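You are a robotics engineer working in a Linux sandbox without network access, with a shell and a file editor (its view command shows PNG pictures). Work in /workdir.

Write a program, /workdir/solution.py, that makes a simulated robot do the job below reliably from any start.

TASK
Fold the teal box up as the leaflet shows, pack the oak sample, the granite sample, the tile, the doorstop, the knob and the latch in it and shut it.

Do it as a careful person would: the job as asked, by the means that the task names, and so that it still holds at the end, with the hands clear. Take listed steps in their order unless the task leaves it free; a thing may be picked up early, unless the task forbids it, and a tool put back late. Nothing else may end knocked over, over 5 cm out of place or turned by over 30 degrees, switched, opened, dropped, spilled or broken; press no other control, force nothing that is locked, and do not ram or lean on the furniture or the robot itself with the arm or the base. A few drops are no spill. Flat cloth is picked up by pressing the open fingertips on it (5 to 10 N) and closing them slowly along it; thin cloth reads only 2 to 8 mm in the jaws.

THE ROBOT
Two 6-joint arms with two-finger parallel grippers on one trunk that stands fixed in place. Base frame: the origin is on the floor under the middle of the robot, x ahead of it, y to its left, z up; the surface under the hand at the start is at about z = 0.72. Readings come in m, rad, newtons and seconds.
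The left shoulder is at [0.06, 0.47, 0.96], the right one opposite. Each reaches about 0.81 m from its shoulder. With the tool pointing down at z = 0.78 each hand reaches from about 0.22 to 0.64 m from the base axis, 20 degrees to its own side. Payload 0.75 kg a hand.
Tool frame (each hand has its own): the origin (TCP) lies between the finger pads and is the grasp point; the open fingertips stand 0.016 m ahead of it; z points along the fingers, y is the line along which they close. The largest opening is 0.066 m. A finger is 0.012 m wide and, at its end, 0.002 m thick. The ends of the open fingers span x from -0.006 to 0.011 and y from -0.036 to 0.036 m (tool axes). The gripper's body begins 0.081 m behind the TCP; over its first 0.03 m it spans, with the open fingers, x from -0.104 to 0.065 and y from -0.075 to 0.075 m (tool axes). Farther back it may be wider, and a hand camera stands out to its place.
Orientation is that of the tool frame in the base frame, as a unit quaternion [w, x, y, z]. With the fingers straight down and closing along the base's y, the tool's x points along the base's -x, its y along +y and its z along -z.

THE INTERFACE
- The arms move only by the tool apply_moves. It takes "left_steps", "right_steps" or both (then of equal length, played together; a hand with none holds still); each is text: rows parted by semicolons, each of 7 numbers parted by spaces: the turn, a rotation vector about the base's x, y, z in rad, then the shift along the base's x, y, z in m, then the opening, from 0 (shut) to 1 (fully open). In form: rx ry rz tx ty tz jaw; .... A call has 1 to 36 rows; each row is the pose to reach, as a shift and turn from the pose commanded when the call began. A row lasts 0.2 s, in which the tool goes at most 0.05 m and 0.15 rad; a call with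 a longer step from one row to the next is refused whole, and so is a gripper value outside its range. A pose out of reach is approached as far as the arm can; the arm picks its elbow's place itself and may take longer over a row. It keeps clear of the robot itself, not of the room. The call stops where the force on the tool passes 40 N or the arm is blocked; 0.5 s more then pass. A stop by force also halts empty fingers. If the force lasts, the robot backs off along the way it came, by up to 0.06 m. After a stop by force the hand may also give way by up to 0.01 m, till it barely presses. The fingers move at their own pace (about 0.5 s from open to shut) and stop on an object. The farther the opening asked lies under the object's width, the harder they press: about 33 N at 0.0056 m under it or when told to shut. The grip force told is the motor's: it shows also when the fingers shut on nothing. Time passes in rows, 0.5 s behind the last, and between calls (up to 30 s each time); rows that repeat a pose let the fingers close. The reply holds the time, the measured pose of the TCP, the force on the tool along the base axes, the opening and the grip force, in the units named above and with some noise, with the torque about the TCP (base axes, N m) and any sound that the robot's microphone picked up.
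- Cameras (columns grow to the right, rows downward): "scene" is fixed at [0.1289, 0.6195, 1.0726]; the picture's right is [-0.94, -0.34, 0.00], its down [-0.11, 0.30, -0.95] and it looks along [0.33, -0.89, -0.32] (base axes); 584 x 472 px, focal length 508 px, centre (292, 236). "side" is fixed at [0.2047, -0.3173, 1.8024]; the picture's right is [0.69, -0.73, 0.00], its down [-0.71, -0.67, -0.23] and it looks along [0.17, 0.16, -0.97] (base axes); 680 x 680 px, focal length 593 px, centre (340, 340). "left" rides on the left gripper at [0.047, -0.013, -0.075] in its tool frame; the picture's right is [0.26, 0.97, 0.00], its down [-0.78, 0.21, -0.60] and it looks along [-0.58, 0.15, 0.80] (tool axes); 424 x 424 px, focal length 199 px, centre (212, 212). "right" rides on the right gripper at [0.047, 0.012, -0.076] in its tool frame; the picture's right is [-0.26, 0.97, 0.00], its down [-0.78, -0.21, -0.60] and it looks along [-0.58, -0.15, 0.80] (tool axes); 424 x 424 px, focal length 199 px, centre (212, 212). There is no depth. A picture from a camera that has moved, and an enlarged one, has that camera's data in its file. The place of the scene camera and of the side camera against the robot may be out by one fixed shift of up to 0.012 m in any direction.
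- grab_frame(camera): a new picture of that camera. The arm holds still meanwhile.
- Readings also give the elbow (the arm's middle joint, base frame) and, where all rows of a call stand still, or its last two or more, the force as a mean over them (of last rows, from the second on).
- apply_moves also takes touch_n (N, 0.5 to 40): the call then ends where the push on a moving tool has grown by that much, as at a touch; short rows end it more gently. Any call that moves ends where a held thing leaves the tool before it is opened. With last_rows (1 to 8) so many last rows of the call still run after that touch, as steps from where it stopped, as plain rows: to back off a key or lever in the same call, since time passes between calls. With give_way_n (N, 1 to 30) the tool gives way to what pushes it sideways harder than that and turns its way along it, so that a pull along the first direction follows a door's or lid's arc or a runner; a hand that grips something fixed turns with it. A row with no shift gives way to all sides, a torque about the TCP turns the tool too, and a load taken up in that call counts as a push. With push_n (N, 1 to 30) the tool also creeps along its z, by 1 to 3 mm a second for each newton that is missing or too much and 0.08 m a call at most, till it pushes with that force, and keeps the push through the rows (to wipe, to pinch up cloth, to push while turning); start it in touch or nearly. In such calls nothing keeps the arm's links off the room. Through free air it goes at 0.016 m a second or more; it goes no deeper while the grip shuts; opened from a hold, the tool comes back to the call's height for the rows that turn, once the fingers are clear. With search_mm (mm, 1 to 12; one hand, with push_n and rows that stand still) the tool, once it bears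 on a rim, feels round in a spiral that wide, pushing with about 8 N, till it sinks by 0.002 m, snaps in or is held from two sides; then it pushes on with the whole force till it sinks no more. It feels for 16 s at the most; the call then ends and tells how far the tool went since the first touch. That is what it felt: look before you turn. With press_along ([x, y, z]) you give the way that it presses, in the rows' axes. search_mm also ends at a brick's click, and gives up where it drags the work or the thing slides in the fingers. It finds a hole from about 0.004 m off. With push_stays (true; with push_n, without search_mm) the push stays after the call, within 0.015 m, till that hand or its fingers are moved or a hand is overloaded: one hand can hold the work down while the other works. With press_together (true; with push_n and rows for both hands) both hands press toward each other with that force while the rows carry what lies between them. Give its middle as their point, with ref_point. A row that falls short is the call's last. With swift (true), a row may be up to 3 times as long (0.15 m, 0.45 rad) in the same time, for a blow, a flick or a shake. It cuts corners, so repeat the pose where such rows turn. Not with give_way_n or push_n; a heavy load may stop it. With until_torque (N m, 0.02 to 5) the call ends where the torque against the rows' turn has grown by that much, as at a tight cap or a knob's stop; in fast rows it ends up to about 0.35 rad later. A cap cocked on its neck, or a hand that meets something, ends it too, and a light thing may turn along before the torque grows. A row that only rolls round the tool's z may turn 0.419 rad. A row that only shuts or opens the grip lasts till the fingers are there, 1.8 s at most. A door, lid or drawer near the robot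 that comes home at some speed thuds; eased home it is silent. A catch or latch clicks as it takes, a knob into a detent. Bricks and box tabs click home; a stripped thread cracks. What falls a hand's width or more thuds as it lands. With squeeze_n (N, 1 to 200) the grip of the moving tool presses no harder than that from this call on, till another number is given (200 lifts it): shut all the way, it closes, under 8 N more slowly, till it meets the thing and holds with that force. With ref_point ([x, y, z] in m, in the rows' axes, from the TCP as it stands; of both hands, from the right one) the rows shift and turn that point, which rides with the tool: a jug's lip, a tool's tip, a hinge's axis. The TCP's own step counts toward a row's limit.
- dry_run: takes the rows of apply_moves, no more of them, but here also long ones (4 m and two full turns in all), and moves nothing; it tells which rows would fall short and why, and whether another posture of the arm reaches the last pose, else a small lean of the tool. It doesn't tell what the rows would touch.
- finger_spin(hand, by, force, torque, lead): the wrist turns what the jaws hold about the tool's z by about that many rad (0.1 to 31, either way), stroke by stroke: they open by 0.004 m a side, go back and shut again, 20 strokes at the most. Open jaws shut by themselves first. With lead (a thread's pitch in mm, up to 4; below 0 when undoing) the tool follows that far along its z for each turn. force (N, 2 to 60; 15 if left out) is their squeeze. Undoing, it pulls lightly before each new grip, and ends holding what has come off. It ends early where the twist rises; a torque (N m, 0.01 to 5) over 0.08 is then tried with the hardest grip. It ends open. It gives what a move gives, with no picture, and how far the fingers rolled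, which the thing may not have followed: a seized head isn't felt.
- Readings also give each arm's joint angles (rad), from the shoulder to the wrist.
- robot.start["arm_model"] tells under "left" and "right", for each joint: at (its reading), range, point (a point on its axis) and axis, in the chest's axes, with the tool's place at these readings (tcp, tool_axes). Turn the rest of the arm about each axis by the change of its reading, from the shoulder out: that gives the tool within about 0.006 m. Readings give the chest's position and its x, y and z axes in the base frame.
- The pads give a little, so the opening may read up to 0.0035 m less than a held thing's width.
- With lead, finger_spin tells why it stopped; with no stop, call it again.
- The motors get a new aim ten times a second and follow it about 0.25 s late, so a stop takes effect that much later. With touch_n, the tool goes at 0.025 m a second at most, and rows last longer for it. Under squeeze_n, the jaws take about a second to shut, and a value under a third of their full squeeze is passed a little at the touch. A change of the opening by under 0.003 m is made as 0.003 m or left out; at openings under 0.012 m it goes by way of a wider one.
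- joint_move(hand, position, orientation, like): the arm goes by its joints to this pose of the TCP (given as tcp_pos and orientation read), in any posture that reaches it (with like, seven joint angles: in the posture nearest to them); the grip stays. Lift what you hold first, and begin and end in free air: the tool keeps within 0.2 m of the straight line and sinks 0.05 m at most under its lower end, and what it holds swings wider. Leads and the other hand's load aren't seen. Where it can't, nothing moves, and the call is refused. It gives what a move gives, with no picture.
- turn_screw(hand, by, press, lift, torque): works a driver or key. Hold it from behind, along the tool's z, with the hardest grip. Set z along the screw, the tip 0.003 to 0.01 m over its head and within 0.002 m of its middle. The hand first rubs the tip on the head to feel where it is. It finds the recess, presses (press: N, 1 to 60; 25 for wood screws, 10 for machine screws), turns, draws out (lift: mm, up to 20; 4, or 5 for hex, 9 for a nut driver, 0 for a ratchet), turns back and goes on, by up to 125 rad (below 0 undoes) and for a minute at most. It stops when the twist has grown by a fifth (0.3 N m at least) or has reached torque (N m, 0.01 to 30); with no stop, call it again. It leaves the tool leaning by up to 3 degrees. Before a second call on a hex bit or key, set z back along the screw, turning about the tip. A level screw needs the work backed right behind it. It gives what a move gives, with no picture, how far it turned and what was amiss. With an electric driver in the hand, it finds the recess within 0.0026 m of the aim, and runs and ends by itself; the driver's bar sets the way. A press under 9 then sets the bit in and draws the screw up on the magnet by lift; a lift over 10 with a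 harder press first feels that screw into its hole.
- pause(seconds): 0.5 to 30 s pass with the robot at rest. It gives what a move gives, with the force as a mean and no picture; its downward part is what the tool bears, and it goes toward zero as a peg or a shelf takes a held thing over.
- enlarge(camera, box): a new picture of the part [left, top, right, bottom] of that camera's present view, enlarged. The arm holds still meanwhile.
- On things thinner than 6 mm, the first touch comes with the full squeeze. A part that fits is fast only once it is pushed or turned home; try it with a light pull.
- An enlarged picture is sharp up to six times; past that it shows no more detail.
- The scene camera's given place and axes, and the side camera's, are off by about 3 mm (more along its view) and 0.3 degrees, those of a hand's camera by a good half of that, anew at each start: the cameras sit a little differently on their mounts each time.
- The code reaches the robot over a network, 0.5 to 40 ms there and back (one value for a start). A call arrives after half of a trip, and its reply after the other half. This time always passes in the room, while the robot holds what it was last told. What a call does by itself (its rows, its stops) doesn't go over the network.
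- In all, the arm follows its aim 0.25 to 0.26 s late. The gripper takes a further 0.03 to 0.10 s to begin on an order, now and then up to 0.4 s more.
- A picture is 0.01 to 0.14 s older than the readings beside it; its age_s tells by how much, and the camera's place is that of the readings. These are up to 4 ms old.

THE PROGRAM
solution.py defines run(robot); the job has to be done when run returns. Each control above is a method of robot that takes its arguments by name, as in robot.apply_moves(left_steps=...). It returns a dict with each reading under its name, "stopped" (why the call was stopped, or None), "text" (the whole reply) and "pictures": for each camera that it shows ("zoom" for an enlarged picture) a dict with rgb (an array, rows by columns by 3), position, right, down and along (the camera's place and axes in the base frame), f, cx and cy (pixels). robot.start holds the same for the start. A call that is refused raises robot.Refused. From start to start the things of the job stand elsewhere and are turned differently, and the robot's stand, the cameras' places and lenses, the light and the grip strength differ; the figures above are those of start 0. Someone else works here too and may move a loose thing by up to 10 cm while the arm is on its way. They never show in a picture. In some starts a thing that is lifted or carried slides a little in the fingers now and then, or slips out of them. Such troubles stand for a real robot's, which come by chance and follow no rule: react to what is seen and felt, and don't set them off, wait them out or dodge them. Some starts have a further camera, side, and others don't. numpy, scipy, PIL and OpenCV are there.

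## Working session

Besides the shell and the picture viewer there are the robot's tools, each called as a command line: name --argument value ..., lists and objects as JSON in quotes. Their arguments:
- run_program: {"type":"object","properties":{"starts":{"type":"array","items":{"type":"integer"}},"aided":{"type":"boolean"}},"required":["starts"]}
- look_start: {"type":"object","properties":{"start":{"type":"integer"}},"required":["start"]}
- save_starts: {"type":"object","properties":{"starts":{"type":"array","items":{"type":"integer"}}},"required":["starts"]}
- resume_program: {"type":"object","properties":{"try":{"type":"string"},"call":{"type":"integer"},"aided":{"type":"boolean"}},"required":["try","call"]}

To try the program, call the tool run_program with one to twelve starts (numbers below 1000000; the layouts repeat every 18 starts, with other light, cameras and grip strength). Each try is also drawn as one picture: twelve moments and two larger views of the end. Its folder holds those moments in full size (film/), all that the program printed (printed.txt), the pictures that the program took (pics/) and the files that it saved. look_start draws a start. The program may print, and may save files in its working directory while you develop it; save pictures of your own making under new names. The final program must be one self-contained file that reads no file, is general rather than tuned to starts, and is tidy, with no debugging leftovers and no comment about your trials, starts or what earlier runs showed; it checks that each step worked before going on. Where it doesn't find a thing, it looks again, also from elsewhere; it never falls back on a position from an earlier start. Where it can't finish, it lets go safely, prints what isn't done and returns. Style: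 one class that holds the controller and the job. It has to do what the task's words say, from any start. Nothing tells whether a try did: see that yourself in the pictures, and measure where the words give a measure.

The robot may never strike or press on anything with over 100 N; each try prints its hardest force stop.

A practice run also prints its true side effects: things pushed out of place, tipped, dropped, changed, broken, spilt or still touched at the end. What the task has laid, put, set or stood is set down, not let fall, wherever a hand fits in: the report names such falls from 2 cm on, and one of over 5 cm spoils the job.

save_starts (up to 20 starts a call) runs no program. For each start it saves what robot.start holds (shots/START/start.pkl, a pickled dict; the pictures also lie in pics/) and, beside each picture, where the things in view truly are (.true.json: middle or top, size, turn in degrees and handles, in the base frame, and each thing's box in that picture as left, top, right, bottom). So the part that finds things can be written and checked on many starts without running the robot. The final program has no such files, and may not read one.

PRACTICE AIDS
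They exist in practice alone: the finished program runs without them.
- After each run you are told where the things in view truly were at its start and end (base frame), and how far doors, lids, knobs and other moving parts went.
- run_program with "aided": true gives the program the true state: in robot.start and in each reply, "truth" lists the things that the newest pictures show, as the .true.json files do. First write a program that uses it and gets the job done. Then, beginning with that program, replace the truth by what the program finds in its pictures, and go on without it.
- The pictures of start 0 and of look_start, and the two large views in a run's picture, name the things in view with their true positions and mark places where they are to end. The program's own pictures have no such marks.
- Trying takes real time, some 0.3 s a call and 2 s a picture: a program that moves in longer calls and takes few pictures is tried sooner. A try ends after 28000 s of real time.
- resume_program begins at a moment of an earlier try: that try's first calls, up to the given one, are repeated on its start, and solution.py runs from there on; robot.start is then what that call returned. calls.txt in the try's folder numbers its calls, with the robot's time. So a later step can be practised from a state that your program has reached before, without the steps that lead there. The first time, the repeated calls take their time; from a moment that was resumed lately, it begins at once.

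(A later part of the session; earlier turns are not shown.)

```bash
cd /workdir/dev && cat p.py s.py r.py dv.py
```

```text
    # ------------------------------------------------------------ packing
    def thing_places(self):
        """Places of all the things, packed or not, in the base frame."""
        return {**self.things, **{name: self.from_box(spot) for name, spot in self.packed.items()}}

    def from_box(self, spots):
        spots = np.asarray(spots, float)
        return np.concatenate([apply(self.box, spots * (1, 1, 0))[..., :2], spots[..., 2:] + self.place[2]], -1)

    def obstacles(self, but):
        """Points along the edges of the box and round the tops of the other things."""
        points = [apply(self.box, rim_points(self.bends, 6))]
        for name, place in self.thing_places().items():
            if name != but:
                kind = KINDS[name]
                points += [apply(on_table(place), along_outline(kind.outline * size, 6, kind.height)) for size in (1, 0.4)]
        return np.concatenate(points)

    def usable(self, hand, grips, width, points):
        """Margins of grips that are come to from above."""
        rooms = self.room(hand, np.stack([shift(z=HOVER) @ grips, grips], 1), ROLLS[:1])
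        for i in np.flatnonzero(rooms > 0):
            rooms[i] = min(rooms[i], 2 * hand_gap(grips[i], width, points) + 6)
        return rooms

    def plan_move(self, name, goals, costs=0.0):
        """The best hand and grip to take a thing to one of these places, where it has to lie free."""
        kind, points = KINDS[name], self.obstacles(name)
        local = np.abs(apply(inverse(on_table(goals)), points)[..., :2])
        apart = np.linalg.norm(local, axis=-1) - kind.radius if kind.round else (local - kind.outline.max(0)).max(-1)
        free = apart.min(1) > 3
        goals, costs = goals[free], (costs - np.minimum(apart.min(1), 12))[free]
        best, plan = -np.inf, None
        for hand, roll, (about, width, skews) in itertools.product(HANDS, ROLLS, kind.grips) if len(goals) else ():
            grips = [shift(kind.hold, 0, 7.5 + lean / 20 if kind.domed else 11.5) @ turn('z', about) @ shift(-lean / 9)
                     @ turn('y', lean) @ DOWN @ shift(z=6) @ roll for lean in LEANS]
            askew = shift(kind.hold) @ turn('z', skews) @ shift(-kind.hold)
            starts = on_table(self.things[name]) @ askew
            takes = np.array([self.usable(hand, starts @ grip, min(width + 24, OPEN), points) for grip in grips])
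            takes = np.where(takes > 4, np.minimum(takes, 16), -np.inf) - LEANS[:, None] / 6 \
                - (not kind.round) * np.abs(skews) / 2 - 14 * (about % 180 > 0)
            if takes.max() + 16 - costs.min() <= best:
                continue
            puts = np.array([self.usable(hand, on_table(goals) @ shift(z=CARD) @ grip, width + 6, points) for grip in grips])
            puts = np.where(puts > 4, np.minimum(puts, 16), -np.inf) - costs
            tilts = np.abs(LEANS[:, None] - LEANS)
            scores = takes.max(1)[:, None] + puts.max(1) - np.where(tilts > 20, np.inf, tilts / 2)
            if scores.max() > best:
                best, (i, j) = scores.max(), np.unravel_index(scores.argmax(), scores.shape)
                k = takes[i].argmax()
                plan = SimpleNamespace(name=name, hand=hand, width=width, skew=skews[k], take=askew[k] @ grips[i],
                                       put=grips[j], goal=goals[puts[j].argmax()], score=best)
        return plan

    def plan_packing(self, name):
        """A move to one of the thing's own slots, or to any free spot of the tray once those are blocked."""
        yaws = range(0, 360, 30) if KINDS[name].round else (90, -90)
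        plan = self.plan_move(name, self.from_box([(x, y, yaw) for x, y in KINDS[name].slots for yaw in yaws]))
        if plan is None and self.counted:
            spots = grid_of(range(-66, 67, 12), range(-66, 67, 12), (0, 90, 180, -90))
            plan = self.plan_move(name, self.from_box(spots))
        return plan

    def plan_fetch(self, name, route=None):
        """A move to a free spot of the table, clear of a route of the box, where the left hand can take the thing upright."""
        spots = grid_of(range(280, 561, 40), range(80, 401, 40), range(0, 360, 45))
        far = np.linalg.norm(spots[:, :2] - SHOULDER['left'][:2], axis=1)
        good = (self.within_table(spots) > 45) & (far < 540) & (self.clearance(on_table(spots)[:, :3, 3]) > 80)
        if route is not None:
            good &= self.gaps_to(route, spots[:, :2]).min(0) > KINDS[name].radius + 25
        return self.plan_move(name, spots[good], far[good] / 50) if good.any() else None

    def clear_way(self, route):
        """Set aside the things that lie on a route of the box."""
        for name in sorted(self.things, key=lambda name: -self.things[name][1]):
            if self.gaps_to(route, self.things[name][None, :2]).min() < KINDS[name].radius + 9:
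                if plan := self.plan_fetch(name, route):
                    self.move_thing(plan)

    def move_thing(self, plan):
        """Look at a thing from just over it, take it, and set it down at the plan's goal."""
        name, hand, arm = plan.name, plan.hand, self.arms[plan.hand]
        self.park(HANDS[hand == 'left'])
        self.handling = True
        up, planned = shift(z=HOVER), self.things[name]
        take = on_table(planned) @ plan.take
        self.approach(hand, [up @ take, take], OPEN, BASE, ROLLS[:1])
        place = self.spot(hand, name)
        if np.abs((place - planned) * (1, 1, 0.7)).max() > 12:
            raise Slip('the %s lies elsewhere now' % name)
        take = on_table(place) @ plan.take
        arm.jaw = min(plan.width + 22 + abs(plan.skew) / 2, OPEN)
        self.move(hand, shift(z=30) @ take, settle=True, frame=BASE)
        if KINDS[name].domed:  # only its foot can be held, with the fingertips on the table
            self.move(hand, shift(z=7) @ take, step=15, settle=True, frame=BASE)
            self.move(hand, take, push=4, frame=BASE)
        else:
            self.move(hand, take, step=15, settle=True, frame=BASE)
        self.grip(hand, plan.width - 5, plan.width + 3, squeeze=25)
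        try:
            self.move(hand, up @ take, push=0, frame=BASE)
            packing = self.in_tray(plan.goal)
            spot = vec(*apply(inverse(self.box), vec(*plan.goal[:2], TABLE))[:2], plan.goal[2] - self.place[2])
            put = on_table(plan.goal) @ shift(z=CARD * packing) @ plan.put
            self.carry(hand, put)
            if packing:
                self.glance(hand, held=KINDS[name].radius)
            self.move(hand, shift(z=25) @ put, step=15, settle=True, frame=BASE)
            self.move(hand, put, step=8, push=3, frame=BASE)
            if arm.width < plan.width - 6:
                raise Slip('the %s has slipped out' % name)
        except Slip:
            if arm.width > plan.width - 6:
                self.put_back(hand, take)
            raise
        self.jaws(hand, arm.width + 9)
        if packing:
            self.packed[name] = spot
            del self.things[name]
        else:
            self.things[name] = plan.goal
        self.move(hand, up @ put, step=20, push=0, frame=BASE)
        self.handling = False

    def carry(self, hand, grip):
        self.travel(hand, self.choose_posture(hand, np.array([shift(z=HOVER) @ grip, grip]), ROLLS[:1])[1])

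    def put_back(self, hand, take):
        self.rise(hand, HOVER)
        self.carry(hand, take)
        self.move(hand, take, step=12, push=3, frame=BASE)

    def pack(self):
        """Pack one thing; where none can be, bring the tray or a thing to where it can."""
        def best(planner):
            return max(filter(None, map(planner, self.things)), key=lambda plan: plan.score, default=None)

        slots = [facing(shift(x, y, CARD) @ turn('z', 90), 70, 8) @ turn('z', 90) for x in (-48, 48) for y in (-54, 50)]
        plan = best(self.plan_packing)
        if plan is None or plan.score < 25:
            self.make_room([('left', [shift(z=HOVER) @ slot, slot]) for slot in slots])
            plan = best(self.plan_packing) or best(self.plan_fetch)
        if plan is None:
            self.counted = True
            plan = best(self.plan_packing)
        if plan is None:
            raise Slip('no hand can take the ' + ' or the '.join(self.things))
        self.move_thing(plan)

    # ------------------------------------------------------------ shutting
    def bend_flap(self, name, path, back):
        """Bend a flap of the lid far over, hold it there, and let it come back along a second path."""
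        self.make_room([('right', path())])
        frames = self.take_hold(path, 34, 'back', 'lid', name)
        self.grip('right', 1.5, 9)
        self.move('right', frames[2:], twist=7)
        self.wait(25)
        self.move('right', back, twist=7)
        self.jaws('right', 26)
        self.move('right', back[-1] @ shift(z=-45))

    @staticmethod
    def wing_grip(wing, back, angle, lid=-2.0):
        """The hand comes along a wing's hinge from the lid's end."""
        hinge = crease(wing, {'back': back, 'lid': lid})
        way = -np.sign(PANELS[wing].hinge[1, 1])
        return facing(hinge, angle, 26, way * 56) @ turn('y', -way * 85)

    def wing_path(self, wing):
        rest = self.bends[wing]
        first = self.wing_grip(wing, self.bends['back'], rest, self.bends['lid'])
        first[:3, :3] = self.wing_grip(wing, 28, rest)[:3, :3]
        return [first @ shift(z=-50), first] + [self.wing_grip(wing, 35, angle) for angle in sweep(rest, 166)]

    def bend_wing(self, wing):
        back = [self.wing_grip(wing, 35, angle) for angle in sweep(150, 95)] + [self.wing_grip(wing, 22, 95)]
        self.make_room([('right', path) for path in (*map(self.wing_path, WINGS), self.tuck_path())])
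        self.bend_flap(wing, lambda: self.wing_path(wing), back)

    def tuck_path(self):
        rest = max(self.bends['tuck'], 15)
        first, hinge = facing(crease('tuck', self.bends), rest, 20), crease('tuck', {'back': 24})
        return [first @ shift(z=-50), first] + [facing(hinge, angle, 20) for angle in sweep(rest, 126)]

    def bend_tuck(self):
        self.bend_flap('tuck', self.tuck_path, [facing(crease('tuck', {'back': 24}), angle, 20) for angle in sweep(120, 75)])

    @staticmethod
    def on_lid(back, lid, out, angle, off, width=0.0):
        """The hand points from `angle`, with a fingertip `off` the lid's outer face and `out` from its hinge."""
        tip = crease('lid', {'back': back}) @ turn('y', -lid) @ shift(out, 0, -CARD / 2 - off)
        return facing(shift(0, tip[1, 3], tip[2, 3]) @ turn('z', -90), angle, 0, off=-width / 2)

    def fork_path(self, lid):
        return [self.on_lid(90, max(lid + more, least), out, max(lid + more, least) + lean, off, FORK)
                for more, least, out, lean, off in FORKING]

    def tuck_in(self, path):
        """One finger draws the tuck flap in behind the front wall, while the other presses the lid shut."""
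        self.move('right', path[:1], step=10, twist=4)
        self.move('right', path[1:], step=10, twist=4)
        self.move('right', path[-1], push=6)
        self.wait(10)
        self.move('right', shift(z=80) @ path[-1], push=0)

    def swing_lid(self):
        """Push the back wall up and the lid over, so that its wings slide down inside the side walls, and shut it."""
        swing, fork = [self.on_lid(*key, 2) for key in SWINGING], self.fork_path(66)[1:]
        self.make_room([('right', swing + fork)])
        self.approach('right', swing + fork, 0)
        self.glance('right', 'back', 'lid')
        self.move('right', swing[1:], step=15, twist=5)
        self.arms['right'].jaw = FORK
        self.move('right', self.on_lid(90, 66, 182, 66, 1, FORK), step=10)
        self.tuck_in(fork)

    def press_lid(self):
        """Shut a lid that stands ajar."""
        self.approach('right', self.fork_path(min(self.bends['lid'], 70)), FORK)
        self.glance('right', 'lid', 'tuck')
        self.tuck_in(self.fork_path(min(self.bends['lid'], 70))[1:])

    # ------------------------------------------------------------ the job
    def next_step(self):
        """What is to be done next, with what, and the bends that it should leave; none once the box is shut."""
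        bends = self.bends
        if bends['back'] > 70 and bends['lid'] > 40:
            return None if bends['lid'] > 87 else (self.press_lid, (), SHUT)
        flat = [ear for ear in EARS if bends[PANELS[ear].parent] < 70]
        if flat:
            ear = max(flat, key=lambda name: bends[name] + bends[PANELS[name].parent])
            side = PANELS[ear].parent
            if bends[side] > RAISED:
                return self.stand_side, (side,), {side: 82, ear: bends[ear]}
            if bends[ear] > TIPPED:
                return self.raise_side, (ear,), {side: 24, ear: bends[ear]}
            ear = self.handiest_ear(flat)
            return self.tip_ear, (ear,), {ear: 23}
        if bends['front'] < 75:
            return self.front_step()
        if not self.locked:
            return self.lock_front, (), LOCKED
        if bends['back'] + 0.8 * bends['lid'] < 7:
            return self.start_back, (), {'back': 15, 'lid': -2}
        if self.things:
            return self.pack, (), None
        for wing in WINGS:
            if bends[wing] < 79:
                return self.bend_wing, (wing,), {wing: 85, 'back': 21, 'lid': -3, 'tuck': min(bends['tuck'], 74) - 5}
        if bends['tuck'] < 55:
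            return self.bend_tuck, (), {'tuck': 74, 'back': 21, 'lid': -3}
        return self.swing_lid, (), SHUT

    def front_step(self):
        bends = self.bends
        if bends['rim'] + bends['inner'] > 35 and bends['front'] > 20:
            return self.roll_in, (), LOCKED
        if bends['front'] > 33:
            return self.curl_rim, (), {'front': 43, 'rim': 52}
        if bends['front'] > RAISED:
            return self.raise_front, (), {'front': 47, 'rim': 0, 'front ear+': 88, 'front ear-': 88}
        for mark in '-+':
            ears = tuple(ear for ear in EARS if ear[-1] == mark and bends[ear] < 75)
            if ears:
                return self.turn_ears, ears, {'side' + mark: 82, **dict.fromkeys(ears, 89)}
        return self.start_front, (), {'front': 25, 'front ear-': 88, 'side-': 82}

    def perform(self, action, arguments, bends):
        """Do one step and look at what came of it."""
        try:
            action(*arguments)
            if bends or not self.things:
                self.survey(bends)
            return
        except (Slip, self.robot.Refused) as trouble:
            print('%s did not work: %s' % (action.__name__.replace('_', ' '), trouble))
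        for _ in range(3):
            with contextlib.suppress(Slip, self.robot.Refused):
                self.let_go()
                self.survey(bends)
                if self.handling or action == self.pack:
                    self.look_for_things()
                    self.handling = False
                return
        raise Stuck('the hands do not get to where they can see the box')

    def work(self):
        tries = collections.Counter()
        try:
            self.get_ready()
            while step := self.next_step():
                task = step[0].__name__.replace('_', ' '), step[1], len(self.packed)
                tries[task] += 1
                if tries[task] > 4:
                    raise Stuck('%s keeps failing' % task[0])
                self.perform(*step)
            print('The box is folded, packed and shut.')
        except (Stuck, Slip, self.robot.Refused) as trouble:
            left = [name for name in KINDS if name not in self.packed]
            print('Not done (%s): the box is %s; not packed: %s.' % (
                trouble, 'not shut' if self.locked else 'neither folded up nor shut', ', '.join(left) or 'nothing'))
            self.let_go()
        for hand in HANDS:
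            with contextlib.suppress(Slip, self.robot.Refused):
                self.park(hand)


def run(robot):
    BoxPacker(robot).work()


import pickle,base64,zlib,time,traceback,builtins
np.set_printoptions(precision=1, suppress=True, linewidth=200)
TN={'front wall':'front','wall top':'rim','inner wall':'inner','back wall':'back','lid':'lid','lid flap':'tuck'}
for a_,m_ in(('left','+'),('right','-')): TN.update({a_+' side':'side'+m_,a_+' front ear':'front ear'+m_,a_+' back ear':'back ear'+m_,a_+' lid wing':'wing'+m_})
def short(n): return n.replace('front e','fe').replace('back e','be').replace('ar','').replace('side','s').replace('wing','w')
def S(a,k=0): return ' '.join(('%.'+str(k)+'f')%x for x in np.ravel(a)).replace('-0 ','0 ')
FULL=open('full.txt','w')
def log(*a): builtins.print(*a,file=FULL,flush=True)
def print(*a): builtins.print(*a); log(*a)
class Counting:
    def __init__(s,r,n): s.r=r; s.n=n; s.start=r.start; s.Refused=r.Refused
    def __getattr__(s,k):
        def f(**kw):
            out=getattr(s.r,k)(**kw); s.n+=1; return out
        return f
class Dev(BoxPacker):
    tb=None; rec=[]; stop_at=None; line=''
    def read(s,r):
        super().read(r)
        if s.tb is None: s.tb={}; s.shown={}; s.tbox=None; s.tt={}
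        for t in r.get('truth',[]) or []:
            if 'now' in t: s.tb[TN[t['name'][9:]]]=t['now']
            elif t['name']=='teal box': s.tbox=t
            elif t['name'] in KINDS: s.tt[t['name']]=t
        for l in r.get('text','').split('\n'):
            if l.startswith('heard'): log('   !',l[:100]); s.line+=' <'+l[7:30]+'>'
        if r.get('stopped'): log('   STOP',r['stopped'])
        if 'out of reach' in r.get('text',''): log('   REACH',[l[:200] for l in r['text'].split('\n') if 'reach' in l],{h:S(a.q,2)+' want '+S(a.want,2) for h,a in s.arms.items()})
        s.t=r.get('t',0); s.F={h:r.get(h+'_force',(0,0,0)) for h in HANDS}
        return r
    def tplace(s): t=s.tbox; return vec(t['centre'][0]*1e3,t['centre'][1]*1e3,t['yaw']%360-180) if t else s.place
    def tthing(s,n): t=s.tt[n]; return vec(t['centre'][0]*1e3,t['centre'][1]*1e3,t.get('yaw',0))
    def changed(s):
        ch={short(n):v for n,v in s.tb.items() if abs(v-s.shown.get(n,0))>1.5}; s.shown.update({n:v for n,v in s.tb.items() if short(n) in ch})
        return ' '.join('%s %.0f'%x for x in ch.items())
    def wrong(s,k=4): return ' '.join('%s %.0f/%.0f'%(short(n),s.bends[n],v) for n,v in s.tb.items() if abs(v-s.bends[n])>k)
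    def note(s,text,hand):
        a=s.arms[hand]; B=inverse(s.box); e=(B@s.hand(hand)-B@s.aim(hand))[:3,3]; d=B[:3,:3]@np.r_[(s.tplace()-s.place)[:2],0]
        log(f"    {s.robot.n} {hand[0]} {text} w{a.width:.1f} e[{S(e)}] F[{S(B[:3,:3]@s.F[hand])}] box[{S([d[0],d[1],s.tplace()[2]-s.place[2],s.tbox['tilt'] if s.tbox else 0])}]",s.changed())
    def move(s,hand,*a,**k):
        try: super().move(hand,*a,**k)
        finally: s.note('move',hand)
    def jaws(s,hand,width,*a,**k):
        if k.get('squeeze',99)<7: w=super().jaws(hand,width,*a,**k); s.note('jaws %d soft'%width,hand); return w
        w=super().jaws(hand,width,*a,**k); s.note('jaws %d'%width,hand)
        if width==0: s.line+=' w%.1f'%w
        return w
    def wait(s,t): super().wait(t); s.note('wait','right')
    def view(s,hand,part=None):
        v=super().view(hand,part); s.rec.append(dict(n=s.robot.n,hand=hand,q=v.q,zoom=part is not None,state=s.state(),tb=dict(s.tb),tplace=s.tplace(),tt={n:s.tthing(n) for n in s.tt},by=traceback.extract_stack()[-2].name)); return v
    def glance(s,hand,*names,**k):
        p=s.place.copy()
        try: super().glance(hand,*names,**k)
        finally: log('   %d glance by[%s] err[%s]'%(s.robot.n,S(s.place-p,1),S(s.place-s.tplace(),1)),s.wrong(2.5))
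    def spot(s,hand,name):
        p=s.things[name].copy(); r=super().spot(hand,name)
        e=r-s.tthing(name) if name in s.tt else r*0; e[2]=(e[2]+90)%180-90
        log('   %d spot %s by[%s] err[%s]'%(s.robot.n,name,S(r-p,1),S(e,1))); s.line+=' %s:%s[%s]'%(name[:4],hand[0],S(e[:2 if KINDS[name].round else 3])); return r
    def survey(s,expected=None):
        p=s.place.copy(); MATCH.clear(); s.rec.append(dict(survey=expected,state=s.state()))
        try: super().survey(expected)
        finally:
            e=s.place-s.tplace(); log('   %d survey at[%s] by[%s] err[%s] agree[%s]'%(s.robot.n,S(s.place),S(s.place-p),S(e,1),S(MATCH,2)),s.wrong(2.5))
            if np.abs(e).max()>3 or s.wrong(7) or len(MATCH)>2: s.line+=' (%d err[%s] %s a[%s])'%(s.robot.n,S(e),s.wrong(7),S(MATCH,2))
    def slide(s,p):
        super().slide(p); s.line+=' >[%s]'%S(s.place)
    def look_for_things(s,*a):
        try: return super().look_for_things(*a)
        finally:
            out=[]
            for n,p in s.things.items():
                e=p-s.tthing(n) if n in s.tt else p*0; e[2]=(e[2]+90)%180-90; out.append('%s[%s]'%(n[:4],S(e[:2 if KINDS[n].round else 3])))
            s.line+=' things '+' '.join(out)
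    def get_ready(s):
        if STATE:
            s.__dict__.update(pickle.loads(zlib.decompress(base64.b64decode(STATE)))); s.robot.n=s.calls; s.rec=[]; return
        super().get_ready()
        print(s.robot.n,'ready [%s] err[%s] leaflet[%s]'%(S(s.place),S(s.place-s.tplace(),1),S(s.leaflet[:2,3])),s.line)
    def perform(s,action,args,bends):
        s.calls=s.robot.n; s.line=''; before=dict(s.tb or s.bends); est=dict(s.bends)
        keep={k:v for k,v in s.__dict__.items() if k not in('robot','rec')}
        open('state_%d.txt'%s.calls,'wb').write(base64.b64encode(zlib.compress(pickle.dumps(keep))))
        name=action.__name__+' '+','.join(map(short,args))
        if s.stop_at and action.__name__ in s.stop_at: raise SystemExit
        log('==',s.calls,name)
        try: super().perform(action,args,bends)
        finally:
            now=s.tb or s.bends
            print(s.calls,name+s.line,'|',' '.join('%s %.0f'%(short(n),v) for n,v in now.items() if abs(v-before.get(n,0))>3))
MATCH=[]; match0=match
def match(*a):
    r=match0(*a); MATCH.append(r.agreement); return r
def run(robot):
    b=Dev(Counting(robot,0)); b.stop_at=STOP
    try: b.work()
    except SystemExit: pass
    finally:
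        pickle.dump(dict(rec=b.rec,fingers={h:getattr(a,'fingers',None) for h,a in b.arms.items()}),open('log.pkl','wb'))
        print('END calls',b.robot.n,'t %.0f cpu %.0f'%(b.t,time.process_time()),{n[:4]:S(apply(inverse(on_table(b.tplace())),vec(*b.tthing(n)[:2],b.tt[n]['centre'][2]*1e3))) for n in b.tt if n in b.packed})
```

```bash
cd /workdir/dev && cat v.py w.py i.py
```

```text
# ---------------------------------------------------------------- seeing the box
NAMES = list(PANELS)
MAP_CORNER, MAP_SCALE = vec(-150, -390), 2


def make_maps():
    """A picture of each panel in the flat blank."""
    maps = np.zeros((len(PANELS), 600 * MAP_SCALE, 300 * MAP_SCALE), np.uint8)
    for picture, panel in zip(maps, PANELS.values()):
        cv2.fillPoly(picture, [np.round((panel.outline - MAP_CORNER) * MAP_SCALE).astype(np.int32)], 1)
    return maps > 0


MAPS = make_maps()


def on_panel(index, points):
    cells = np.clip((points - MAP_CORNER) * MAP_SCALE + 0.5, 0, vec(*MAPS.shape[:0:-1]) - 1).astype(int)
    return MAPS[index, cells[..., 1], cells[..., 0]]


def make_edges(step=5.0):
    """Points round every panel: their panel, the way out of it, and whether the card is cut there or creased."""
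    rows = []
    for index, (name, panel) in enumerate(PANELS.items()):
        joined = [i for i, other in enumerate(NAMES) if other == panel.parent or PANELS[other].parent == name]
        for a, b in zip(panel.outline, np.roll(panel.outline, -1, 0)):
            length = np.linalg.norm(b - a)
            out, count = vec(b[1] - a[1], a[0] - b[0]) / length, round(length / step)
            for share in (np.arange(count) + 0.5) / max(count, 1):
                point = a + share * (b - a)
                rows.append((index, (*point, CARD / 2), (*out, 0), not on_panel(joined, point + 1.2 * out).any()))
    return SimpleNamespace(**dict(zip(('panel', 'point', 'out', 'cut'), map(np.array, zip(*rows)))))


def carries(name, other):
    return other is not None and (name == other or carries(name, PANELS[other].parent))


EDGES = make_edges()
CARRIES = np.array([[carries(name, other) for name in NAMES] for other in NAMES])


def make_view(picture, hand, q):
    """A hand camera's picture, with where it shows teal card (1), wood (-1) or something else (0)."""
    image = cv2.GaussianBlur(picture['rgb'].astype(np.float32), (0, 0), 0.6)
    red, green, blue = cv2.split(image)
    teal = (green - red) / (green + red + 20)
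    wood = ((red - blue) / (red + blue + 20) > 0.13) & (red > 55)
    camera = np.eye(4)
    camera[:3] = np.c_[picture['right'], picture['down'], picture['along'], np.multiply(picture['position'], 1000)]
    return SimpleNamespace(hand=hand, q=q, image=image, teal=teal, tint=green - red,
                           shows=((teal > 0.11) & (green > 35)).astype(np.float32) - wood,
                           mount=inverse(forward(hand, q)) @ camera, camera=camera,
                           f=picture['f'], centre=vec(picture['cx'], picture['cy']) - 0.5)


def set_camera(view, errors):
    """Place a view's camera by its arm's errors: six joint offsets, then the mount's shift and turn."""
    view.camera = forward(view.hand, view.q + errors[:6]) @ view.mount @ shift(*errors[6:9]) @ spin(errors[9:])


def project(view, points):
    local = apply(inverse(view.camera), points)
    return view.centre + view.f * local[..., :2] / np.maximum(local[..., 2:], 1)


def sight(view, pixels):
    """Directions in which pixels look."""
    return np.insert((pixels - view.centre) / view.f, 2, 1, axis=-1) @ view.camera[:3, :3].T


def on_level(view, pixels, height=0.0):
    """Where pixels look at a level this high over the table."""
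    rays = sight(view, pixels)
    return view.camera[:3, 3] + rays * (TABLE + height - view.camera[2, 3]) / np.minimum(rays[..., 2:], -1e-3)


def pick(image, pixels):
    """Values of an image at rows of pixels; zero outside it."""
    pixels = np.clip(pixels, -9, 9999).astype(np.float32)
    return cv2.remap(image, pixels[..., 0], pixels[..., 1], cv2.INTER_LINEAR)


def panel_frames(place, bends):
    return on_table(place) @ np.array(list(folded(bends).values()))


def pierce(frames, eye, rays):
    """For each panel, how many ray lengths from the eye it is met."""
    start, rays = apply(inverse(frames), eye)[:, None], rays @ frames[:, :3, :3]
    reach = (CARD / 2 - start[..., 2]) / (rays[..., 2] + 1e-9)
    met = on_panel(np.arange(len(frames))[:, None], start[..., :2] + reach[..., None] * rays[..., :2])
    return np.where(met & (reach > 0), reach, np.inf)


def teal_edges(view, frames, inside=True):
    """Where teal should end in a view: at the box's outline and, with `inside`, at the cut edges before it."""
    eye, turns = view.camera[:3, 3], frames[EDGES.panel, :3, :3]
    points = np.einsum('nij,nj->ni', turns, EDGES.point) + frames[EDGES.panel, :3, 3]
    out, up = np.einsum('nij,nj->ni', turns, EDGES.out), turns[..., 2]
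    toward = (eye - points) / np.linalg.norm(eye - points, axis=1, keepdims=True)
    facing_us = (up * toward).sum(1)
    points = points + CARD / 2 * np.sign(facing_us)[:, None] * up
    pixels = project(view, points)
    along = project(view, points + np.cross(up, out)) - pixels
    scale = np.linalg.norm(along, axis=1) + 1e-9
    normals = along[:, ::-1] * (1, -1) / scale[:, None]
    normals *= np.sign(((project(view, points + out) - pixels) * normals).sum(1))[:, None]
    hiding = pierce(frames, eye, points - eye)
    hiding[EDGES.panel, np.arange(len(points))] = np.inf
    seen = (hiding.min(0) > 0.98) & (np.abs(facing_us) > 0.08) \
        & np.all((pixels > 3) & (pixels < vec(*view.teal.shape[::-1]) - 4), axis=1)
    outline = np.isinf(pierce(frames, eye, sight(view, pixels + (2 + 2 * scale[:, None]) * normals)).min(0))
    lined = EDGES.cut & (CARD * scale * (out * toward).sum(1) > 0.6)
    keep = seen & (outline | inside & lined)
    return SimpleNamespace(panel=EDGES.panel[keep], points=points[keep], pixels=pixels[keep], normals=normals[keep],
                           outline=outline[keep], scale=scale[keep])


def edge_offsets(view, edges, reach):
    """How many pixels outward from each expected edge the teal does end, and where that could be told."""
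    steps = np.arange(-reach - 2.5, reach + 2.6, 0.5)
    lines = edges.pixels[:, None] + steps[:, None] * edges.normals[:, None]
    tint, teal, shows = (pick(image, lines) for image in (view.tint, view.teal, view.shows))
    fall = (teal[:, 2:-8] - teal[:, 7:-3]) * (shows[:, 2:-8] > 0.5)
    fall *= np.where(edges.outline[:, None], shows[:, 10:] < -0.5, np.abs(shows[:, 10:]) + (reach < 9) > 0.5)
    best = (np.minimum(fall, 0.3) * (1 + 0.2 * fall) * np.exp(-0.5 * (steps[5:-5] / reach) ** 2)).argmax(1)
    rows = np.arange(len(best))
    weights = np.maximum(-np.diff(tint[rows[:, None], best[:, None] + np.arange(11)]), 0) ** 2 + 1e-9
    return steps[best] + (weights * np.arange(0.25, 5, 0.5)).sum(1) / weights.sum(1), fall[rows, best] > 0.08


def screws(axes, points):
    return np.c_[axes, np.cross(points, axes)]


def joint_screws(hand, q):
    return screws(joint_rates(hand, q)[:, 3:], chain(hand, q)[:6, :3, 3])


def slopes(view, points, normals):
    """How fast the pictures of points move along these normals under a screw motion."""
    x, y, z = apply(inverse(view.camera), points).T
    rates = np.c_[normals, -(normals[:, 0] * x + normals[:, 1] * y) / z] * (view.f / z)[:, None] @ view.camera[:3, :3].T
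    return np.c_[np.cross(points, rates), rates]


# What is fitted: the box's place, its bends, and the errors of both arms.
PLACE, BENDS = slice(0, 3), slice(3, 3 + len(NAMES))
ERRORS = {hand: slice(BENDS.stop + 12 * i, BENDS.stop + 12 * i + 12) for i, hand in enumerate(HANDS)}


def state_frames(state):
    return panel_frames(state[PLACE], dict(zip(NAMES, state[BENDS])))


def fit(views, start, prior, spread, reaches):
    """Fit the state to the teal edges in the views; also gives how many edge points agree with it."""
    state = start.copy()
    for reach in reaches:
        frames = state_frames(state)
        hinges = frames @ np.array([panel.hinge for panel in PANELS.values()])
        moves = np.r_[np.eye(6)[3:5], np.radians(screws(np.r_[[(0, 0, 1)], -hinges[:, :3, 1]],
                                                        np.r_[frames[:1, :3, 3], hinges[:, :3, 3]]))]
        rows, offsets = [np.zeros((0, len(state)))], [np.zeros(0)]
        for view in views:
            errors = ERRORS[view.hand]
            set_camera(view, state[errors])
            edges = teal_edges(view, frames, inside=reach < 9)
            if len(edges.points) == 0:
                continue
            offset, told = edge_offsets(view, edges, reach)
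            rates, axes = slopes(view, edges.points, edges.normals), view.camera[:3, :3].T
            row = np.zeros((len(offset), len(state)))
            row[:, :BENDS.stop] = rates @ moves.T
            row[:, BENDS] *= CARRIES[edges.panel]
            row[:, errors] = -rates @ np.r_[joint_screws(view.hand, view.q + state[errors][:6]),
                                            np.c_[np.zeros((3, 3)), axes], screws(axes, view.camera[:3, 3])].T
            rows.append(row[told])
            offsets.append(offset[told])
        rows, offsets = np.concatenate(rows) * spread, np.concatenate(offsets)
        drift, step = (state - prior) / spread, np.zeros(len(state))
        for _ in range(5):
            weights = 1 / (1 + ((offsets - rows @ step) / (0.3 * reach)) ** 2) / (1 + 0.3 * reach) ** 2
            step = np.linalg.solve(rows.T * weights @ rows + np.eye(len(state)), rows.T @ (weights * offsets) - drift)
        state += step * spread
    for view in views:
        set_camera(view, state[ERRORS[view.hand]])
    return state, offsets - rows @ step


TABLE_GRID = grid_of(range(-450, 451, 15), range(-750, 451, 15), [0])


def search_place(views, bends, around, ranges, steps):
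    """The place, on a grid round a guess, at which the box covers the most teal and the least wood."""
    places = around + grid_of(*(np.arange(-r, r + 1, s) for r, s in zip(ranges, steps)))
    scores = -np.linalg.norm((places - around) / ranges, axis=1)
    for view in views:
        eye = apply(inverse(on_table(around)), view.camera[:3, 3])
        reach = pierce(np.array(list(folded(bends).values())), eye, TABLE_GRID - eye).min(0)
        met = np.isfinite(reach)
        points = eye + reach[met, None] * (TABLE_GRID[met] - eye)
        merit = cv2.GaussianBlur(view.shows, (0, 0), 2)
        for part in np.array_split(np.arange(len(places)), len(places) // 500 + 1):
            scores[part] += pick(merit, project(view, apply(on_table(places[part]), points))).sum(1)
    return places[scores.argmax()]


def spreads(place, bends, arms):
    """Expected errors of a state; `arms` gives those of the joints and of the cameras' mounts."""
    return np.maximum(np.r_[place, np.broadcast_to(bends, len(NAMES)), arms, arms], 1e-6)


UNKNOWN_ARM = np.r_[[0.02] * 6, 2.0, 2.0, 3.5, [0.003] * 3]
KNOWN_ARM = np.r_[[0.0015] * 3, [0.003] * 3, [0.0] * 6]
# Fingertips' x, sideways distance and height, and how the hand leans ahead and inward.
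CALIBRATION_SPOTS = ((340, 220, 330, 0, 0), (440, 100, 220, -0.5, 0.5), (300, 30, 200, 0.6, 0), (450, 330, 200, 0, -0.6),
                     (290, 380, 200, 0.6, 0.3), (400, 150, 130, 0, 0.7), (330, 0, 150, -0.3, -0.6), (470, 200, 260, -0.8, 0))
FINGER_CORNERS = np.array([(6.5, -33.0, 0.0), (6.5, 33.0, 0.0)])


def usual_grey(views):
    """What stays dark in all of a hand's pictures is its own fingers."""
    return np.percentile([view.image.sum(2) for view in views], 70, axis=0).astype(np.float32)


def finger_mask(grey):
    dark = cv2.morphologyEx((grey < 0.5 * np.median(grey[:100])).astype(np.uint8), cv2.MORPH_OPEN, np.ones((3, 3)))
    dark[:130] = 0
    return cv2.dilate(dark, np.ones((3, 3))) > 0


def mount_shift(view, grey):
    """How far a hand camera sits from where it is said to, told by the corners of the open fingertips."""
    corners = apply(inverse(view.mount), FINGER_CORNERS)
    rows, offsets = [], []
    window = grid_of(np.arange(-18, 18, 0.25), np.arange(-18, 18, 0.25))
    for corner, inward in zip(corners, (1, -1)):
        pixels = view.centre + view.f * corner[:2] / corner[2] + window
        levels = pick(grey, pixels[None])[0]
        dark = levels < np.percentile(levels, [3, 70]).mean()
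        found = pixels[dark][(pixels[dark] @ vec(inward * 0.7 - 0.25 * np.sign(view.mount[1, 3]), -1)).argmax()]
        across = np.c_[np.eye(2), -(found - view.centre) / view.f]
        rows.append(across)
        offsets.append(across @ corner)
    found, misfit = np.linalg.lstsq(np.concatenate(rows), np.concatenate(offsets))[:2]
    return found, np.sqrt(misfit[0])


def agreement(views, frames, slack=3):
    """Of the outline's points that can be judged, the share with teal inside and wood outside; and their number."""
    sides = [np.zeros((0, 2))]
    for view in views:
        edges = teal_edges(view, frames, inside=False)
        if len(edges.points):
            reaches = np.maximum(2 * edges.scale, slack)[:, None] * (-1, 1)
            sides.append(pick(view.shows, edges.pixels[:, None] + reaches[..., None] * edges.normals[:, None]))
    sides = np.concatenate(sides)
    judged = sides[np.all(np.abs(sides) > 0.6, axis=1)]
    return ((judged[:, 0] > judged[:, 1] + 1).sum() + 1) / (len(judged) + 1), len(judged)


def merit(views, frames):
    """How well panels at these frames explain the views, by the teal that they cover and by their edges."""
    total = 0.0
    for view in views:
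        total += PROBE_STEP ** 2 * view.probed @ np.isfinite(pierce(frames, view.camera[:3, 3], view.probes).min(0))
        edges = teal_edges(view, frames)
        if len(edges.points):
            lines = edges.pixels[:, None] + np.arange(-2, 5)[:, None] * edges.normals[:, None]
            teal, shows = pick(view.teal, lines), pick(view.shows, lines)
            fall = np.clip((teal[:, :2].max(1) - teal[:, 2:5].min(1)) / 0.14, 0, 1) * (teal[:, 0] > 0.1)
            total += 30 * (edges.scale * (np.abs(shows[:, 6]) > 0.6)) @ (fall - 0.4)
    return total


PROBE_STEP = 4


def probe(view, place):
    """Choose the pixels by which `merit` judges a view."""
    pixels = grid_of(*(range(2, size, PROBE_STEP) for size in view.teal.shape[::-1]))
    shows = pick(view.shows, pixels[None])[0]
    x, y, _ = apply(inverse(on_table(place)), on_level(view, pixels)).T
    keep = (np.abs(shows) > 0.5) & (np.abs(x) < 300) & (y > -620) & (y < 330)
    view.probes, view.probed = sight(view, pixels[keep]), shows[keep]


def scan(views, state, name):
    """Set one bend to the angle that explains the views best."""
    index = BENDS.start + NAMES.index(name)
    angles = np.r_[state[index], np.arange(0, 105, 4.0)]
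    trials = np.tile(state, (len(angles), 1))
    trials[:, index] = angles
    scores = [merit(views, state_frames(trial)) for trial in trials] - 0.5 * np.abs(angles - state[index])
    return trials[scores.argmax()]


def match(views, guess, loose, ranges):
    """Find the box near a guessed state, in which the loose bends may be quite wrong."""
    for view in views:
        set_camera(view, guess[ERRORS[view.hand]])
    state, bends = guess.copy(), np.array([20.0 if name in loose else 1.5 for name in NAMES])
    spread = spreads((30, 30, 10), bends * (np.arange(len(NAMES)) > 0), KNOWN_ARM)
    spread[ERRORS[views[0].hand]] /= 3
    state[PLACE] = search_place(views, dict(zip(NAMES, guess[BENDS])), guess[PLACE], ranges, np.divide(ranges, 6))
    prior = state.copy()
    state = fit(views, state, prior, spread, (14, 10, 6, 4))[0]
    for view in views:
        probe(view, state[PLACE])
    for name in NAMES:
        if name in loose:
            state = scan(views, state, name)
    prior[BENDS] = np.where(bends > 5, state[BENDS], prior[BENDS])
    state = fit(views, state, prior, spread, (5, 3, 2, 2))[0]
    return SimpleNamespace(state=state, merit=merit(views, state_frames(state)),
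                           agreement=agreement(views, state_frames(state))[0])


# ---------------------------------------------------------------- seeing the things and the leaflet
GREY, RED, YELLOW, RUDDY, WHITE, EDGY = range(6)
MAP_STEP = 1.5


def colours(view):
    """How grey, red, yellow, ruddy, white and edgy each pixel is, judged against the wood of the table."""
    logs = np.log(view.image + 8)
    wood = np.median(logs[view.shows < 0], axis=0) if (view.shows < 0).sum() > 2000 else np.log((200, 162, 120))
    red, green, blue = np.moveaxis(logs - wood, -1, 0)
    u, v = red - green, green - blue
    grey = np.clip((-1.5 * u - 2.2 * v - 0.35) / 0.3, 0, 1) * (u > -0.5)
    slope = np.linalg.norm(np.gradient(logs, axis=(0, 1)), axis=0).max(2)
    layers = [grey, (u - 0.75 * v - 0.15) / 0.2, (v - 1.45 * u - 0.2) / 0.25 * (v > 0), (u - 0.6 * v - 0.01) / 0.06,
              grey * np.clip((green + 0.25) / 0.2, 0, 1)]
    return [(np.clip(layer, 0, 1) * (view.shows <= 0)).astype(np.float32) for layer in layers] \
        + [np.clip(slope / 0.06, 0, 1).astype(np.float32)]


def patch(layer, weight, length, width, middle=(0, 0), round_=False, margin=9.0):
    """Points that should have a colour, and points round them that should not: x, y, layer, weight."""
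    points = grid_of(*(np.arange(-60, 61, 3.0),) * 2)
    beyond = np.linalg.norm(points, axis=1) - length / 2 if round_ else (np.abs(points) - (length / 2, width / 2)).max(1)
    parts = ((points[beyond < -0.5], weight), (points[(beyond > 0.5) & (beyond < margin)], -weight))
    return np.concatenate([np.c_[part + middle, np.tile((layer, share / len(part)), (len(part), 1))] for part, share in parts])


def contour(weight, outline):
    points = along_outline(outline, 3, EDGY)
    return np.c_[points, np.full(len(points), weight / len(points))]


# What each thing looks like from above, and at which height that is best seen. A good match scores about one.
LABEL = (26, 10, (11.5, -13))
LOOKS = {'tile': (14, np.r_[patch(RED, 1.2, 60, 42), patch(RED, -0.1, *LABEL, margin=4)]),
         'granite sample': (9, patch(GREY, 1, 60, 42)),
         'doorstop': (9, patch(GREY, 1.1, 44, 44, round_=True)),
         'latch': (9, np.r_[patch(GREY, 0.6, 54, 18, (-7, 0)), patch(YELLOW, 0.8, 8, 44, (23, 0))]),
         'knob': (13, patch(YELLOW, 1.35, 32, 32, round_=True)),
         'oak sample': (18, np.r_[patch(WHITE, 0.5, *LABEL, margin=6), patch(RUDDY, 0.4, 60, 42), patch(RED, -0.8, 60, 42),
                                  contour(0.35, oblong(60, 42))])}
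LIKE_ENOUGH = 0.6


def colour_map(views, low, high, height):
    """The views' colours on a level over the table; what is grey and runs out of a view is left out of it."""
    cells = np.stack(np.meshgrid(*(np.arange(a, b, MAP_STEP) for a, b in zip(low, high)), TABLE + height), -1)[:, :, 0]
    total, weights = np.zeros((6, *cells.shape[:2]), np.float32), np.full(cells.shape[:2], 1e-9, np.float32)
    for view in views:
        pixels = project(view, cells)
        layers = np.array([pick(layer, pixels) for layer in view.colours])
        known = pick(view.known, pixels)
        down = view.camera[:3, 3] - cells
        known *= (down[..., 2] / np.linalg.norm(down, axis=-1)) ** 6
        total += layers * known
        weights += known
    return total / np.maximum(weights, 0.05)


def prepare(view, fingers):
    view.colours, view.fingers = colours(view), fingers
    other = (view.colours[GREY] + view.colours[YELLOW] > 0.5) | fingers
    other = cv2.morphologyEx(other.astype(np.uint8), cv2.MORPH_OPEN, np.ones((3, 3)))
    labels = cv2.connectedComponents(np.pad(other, 1, constant_values=1))[1][1:-1, 1:-1]
    view.known = cv2.erode((labels != 1).astype(np.float32), np.ones((5, 5)), borderValue=0)
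    return view


def likeness(layers, low, look, places):
    scores = np.zeros(len(places))
    for layer in np.unique(look[:, 2]).astype(int):
        part = look[look[:, 2] == layer]
        for rows in np.array_split(np.arange(len(places)), len(places) // 4000 + 1):
            points = apply(on_table(places[rows]), part[:, :3] * (1, 1, 0))
            scores[rows] += pick(layers[layer], (points[..., :2] - low) / MAP_STEP) @ part[:, 3]
    return scores


def find_things(views, names, low, high):
    """Place and likeness of each of these things within a part of the table."""
    maps = {height: colour_map(views, low, high, height) for height in {LOOKS[name][0] for name in names}}
    found = {}
    for name in names:
        height, look = LOOKS[name]
        layers = maps[height]
        marks = cv2.blur(layers[int(look[0, 2])], (7, 7))[::4, ::4]
        seeds = np.argwhere(marks > 0.45)[:, ::-1] * 4 * MAP_STEP + low
        for other, (place, score) in found.items():
            seeds = seeds[np.abs(apply(inverse(on_table(place)), np.insert(seeds, 2, 0, 1))[:, :2] / KINDS[other].outline.max(0)).max(1) > 1]
        if len(seeds) == 0:
            continue
        turns = [0] if KINDS[name].round else range(0, 360, 15)
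        middle = look[(look[:, 2] == look[0, 2]) & (look[:, 3] > 0)][:, :2].mean(0)
        places = np.concatenate([np.c_[seeds - turn('z', yaw)[:2, :2] @ middle, [yaw] * len(seeds)] for yaw in turns])
        for step in (2.0, 0.7):
            place = places[likeness(layers, low, look, places).argmax()]
            places = place + step * grid_of(range(-4, 5), range(-4, 5), range(-8, 9, 2) if len(turns) > 1 else [0])
        scores = likeness(layers, low, look, places)
        if scores.max() > LIKE_ENOUGH:
            found[name] = places[scores > scores.max() - 0.01].mean(0), scores.max()
    return found


def find_leaflet(views):
    """Frame of the middle of the leaflet's foot, and how well the pictures bear it out."""
    sheet = grid_of(range(8, 130, 30), range(-195, 196, 26))
    beside = np.r_[grid_of([-10, -25], range(-195, 196, 13)), grid_of([8, 38, 68], [-245, -235, -225, 225, 235, 245])]
    points = np.r_[sheet, beside]
    points = np.c_[points, np.maximum(points[:, 0], 0) / 0.73]
    weights = np.r_[np.ones(len(sheet)), -np.ones(len(beside))] / len(sheet)
    places = grid_of(range(450, 800, 15), range(-500, 400, 25), range(-30, 31, 6))
    for step in (1.0, 0.3, None):
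        scores = 0
        for view in views:
            merit = view.colours[WHITE] - 0.5 * (view.shows < 0)
            scores = scores + pick(merit, project(view, apply(on_table(places), points))) @ weights
        place = places[scores.argmax()]
        if step:
            places = place + step * grid_of(range(-15, 16, 5), range(-32, 33, 8), range(-6, 7, 2))
    return place, scores.max()


# Which hand looks at which point of the table, in one round of a search after the other.
SEARCH_SPOTS = ((('left', 300, 150), ('left', 450, 150), ('left', 600, 150)),
                (('left', 370, 280), ('left', 530, 280), ('right', 300, -120), ('right', 450, -120), ('right', 600, -120)),
                (('left', 230, 100), ('left', 370, 20), ('left', 530, 20), ('left', 680, 200), ('right', 520, -330)))
TABLE_CORNER, TABLE_STEP = vec(0, -1000), 5


def table_map(views):
    """For each spot of the table's level, how far it lies within the table's edge."""
    cells = np.stack(np.meshgrid(np.arange(0, 1000, TABLE_STEP), np.arange(-1000, 700, TABLE_STEP), TABLE), -1)[:, :, 0]
    votes = 0
    for view in views:
        top = np.where(view.fingers, 0, np.where((view.shows != 0) & (view.colours[YELLOW] < 0.3), 1, -1.5))
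        down = view.camera[:3, 3] - cells
        votes = votes + pick(top.astype(np.float32), project(view, cells)) * (down[..., 2] / np.linalg.norm(down, axis=-1)) ** 2
    mask = cv2.morphologyEx((votes > 0.15).astype(np.uint8), cv2.MORPH_OPEN, np.ones((9, 9)))
    parts = cv2.findContours(mask, cv2.RETR_EXTERNAL, cv2.CHAIN_APPROX_SIMPLE)[0]
    outline = np.concatenate([part for part in parts if cv2.contourArea(part) > 0.2 * max(map(cv2.contourArea, parts))])
    mask = cv2.fillConvexPoly(np.zeros_like(mask), cv2.convexHull(outline), 1)
    return TABLE_STEP * (cv2.distanceTransform(mask, cv2.DIST_L2, 5) - cv2.distanceTransform(1 - mask, cv2.DIST_L2, 5))
```

```bash
cd /workdir/dev && ./mk dev && echo ok
```

```text
ok
```

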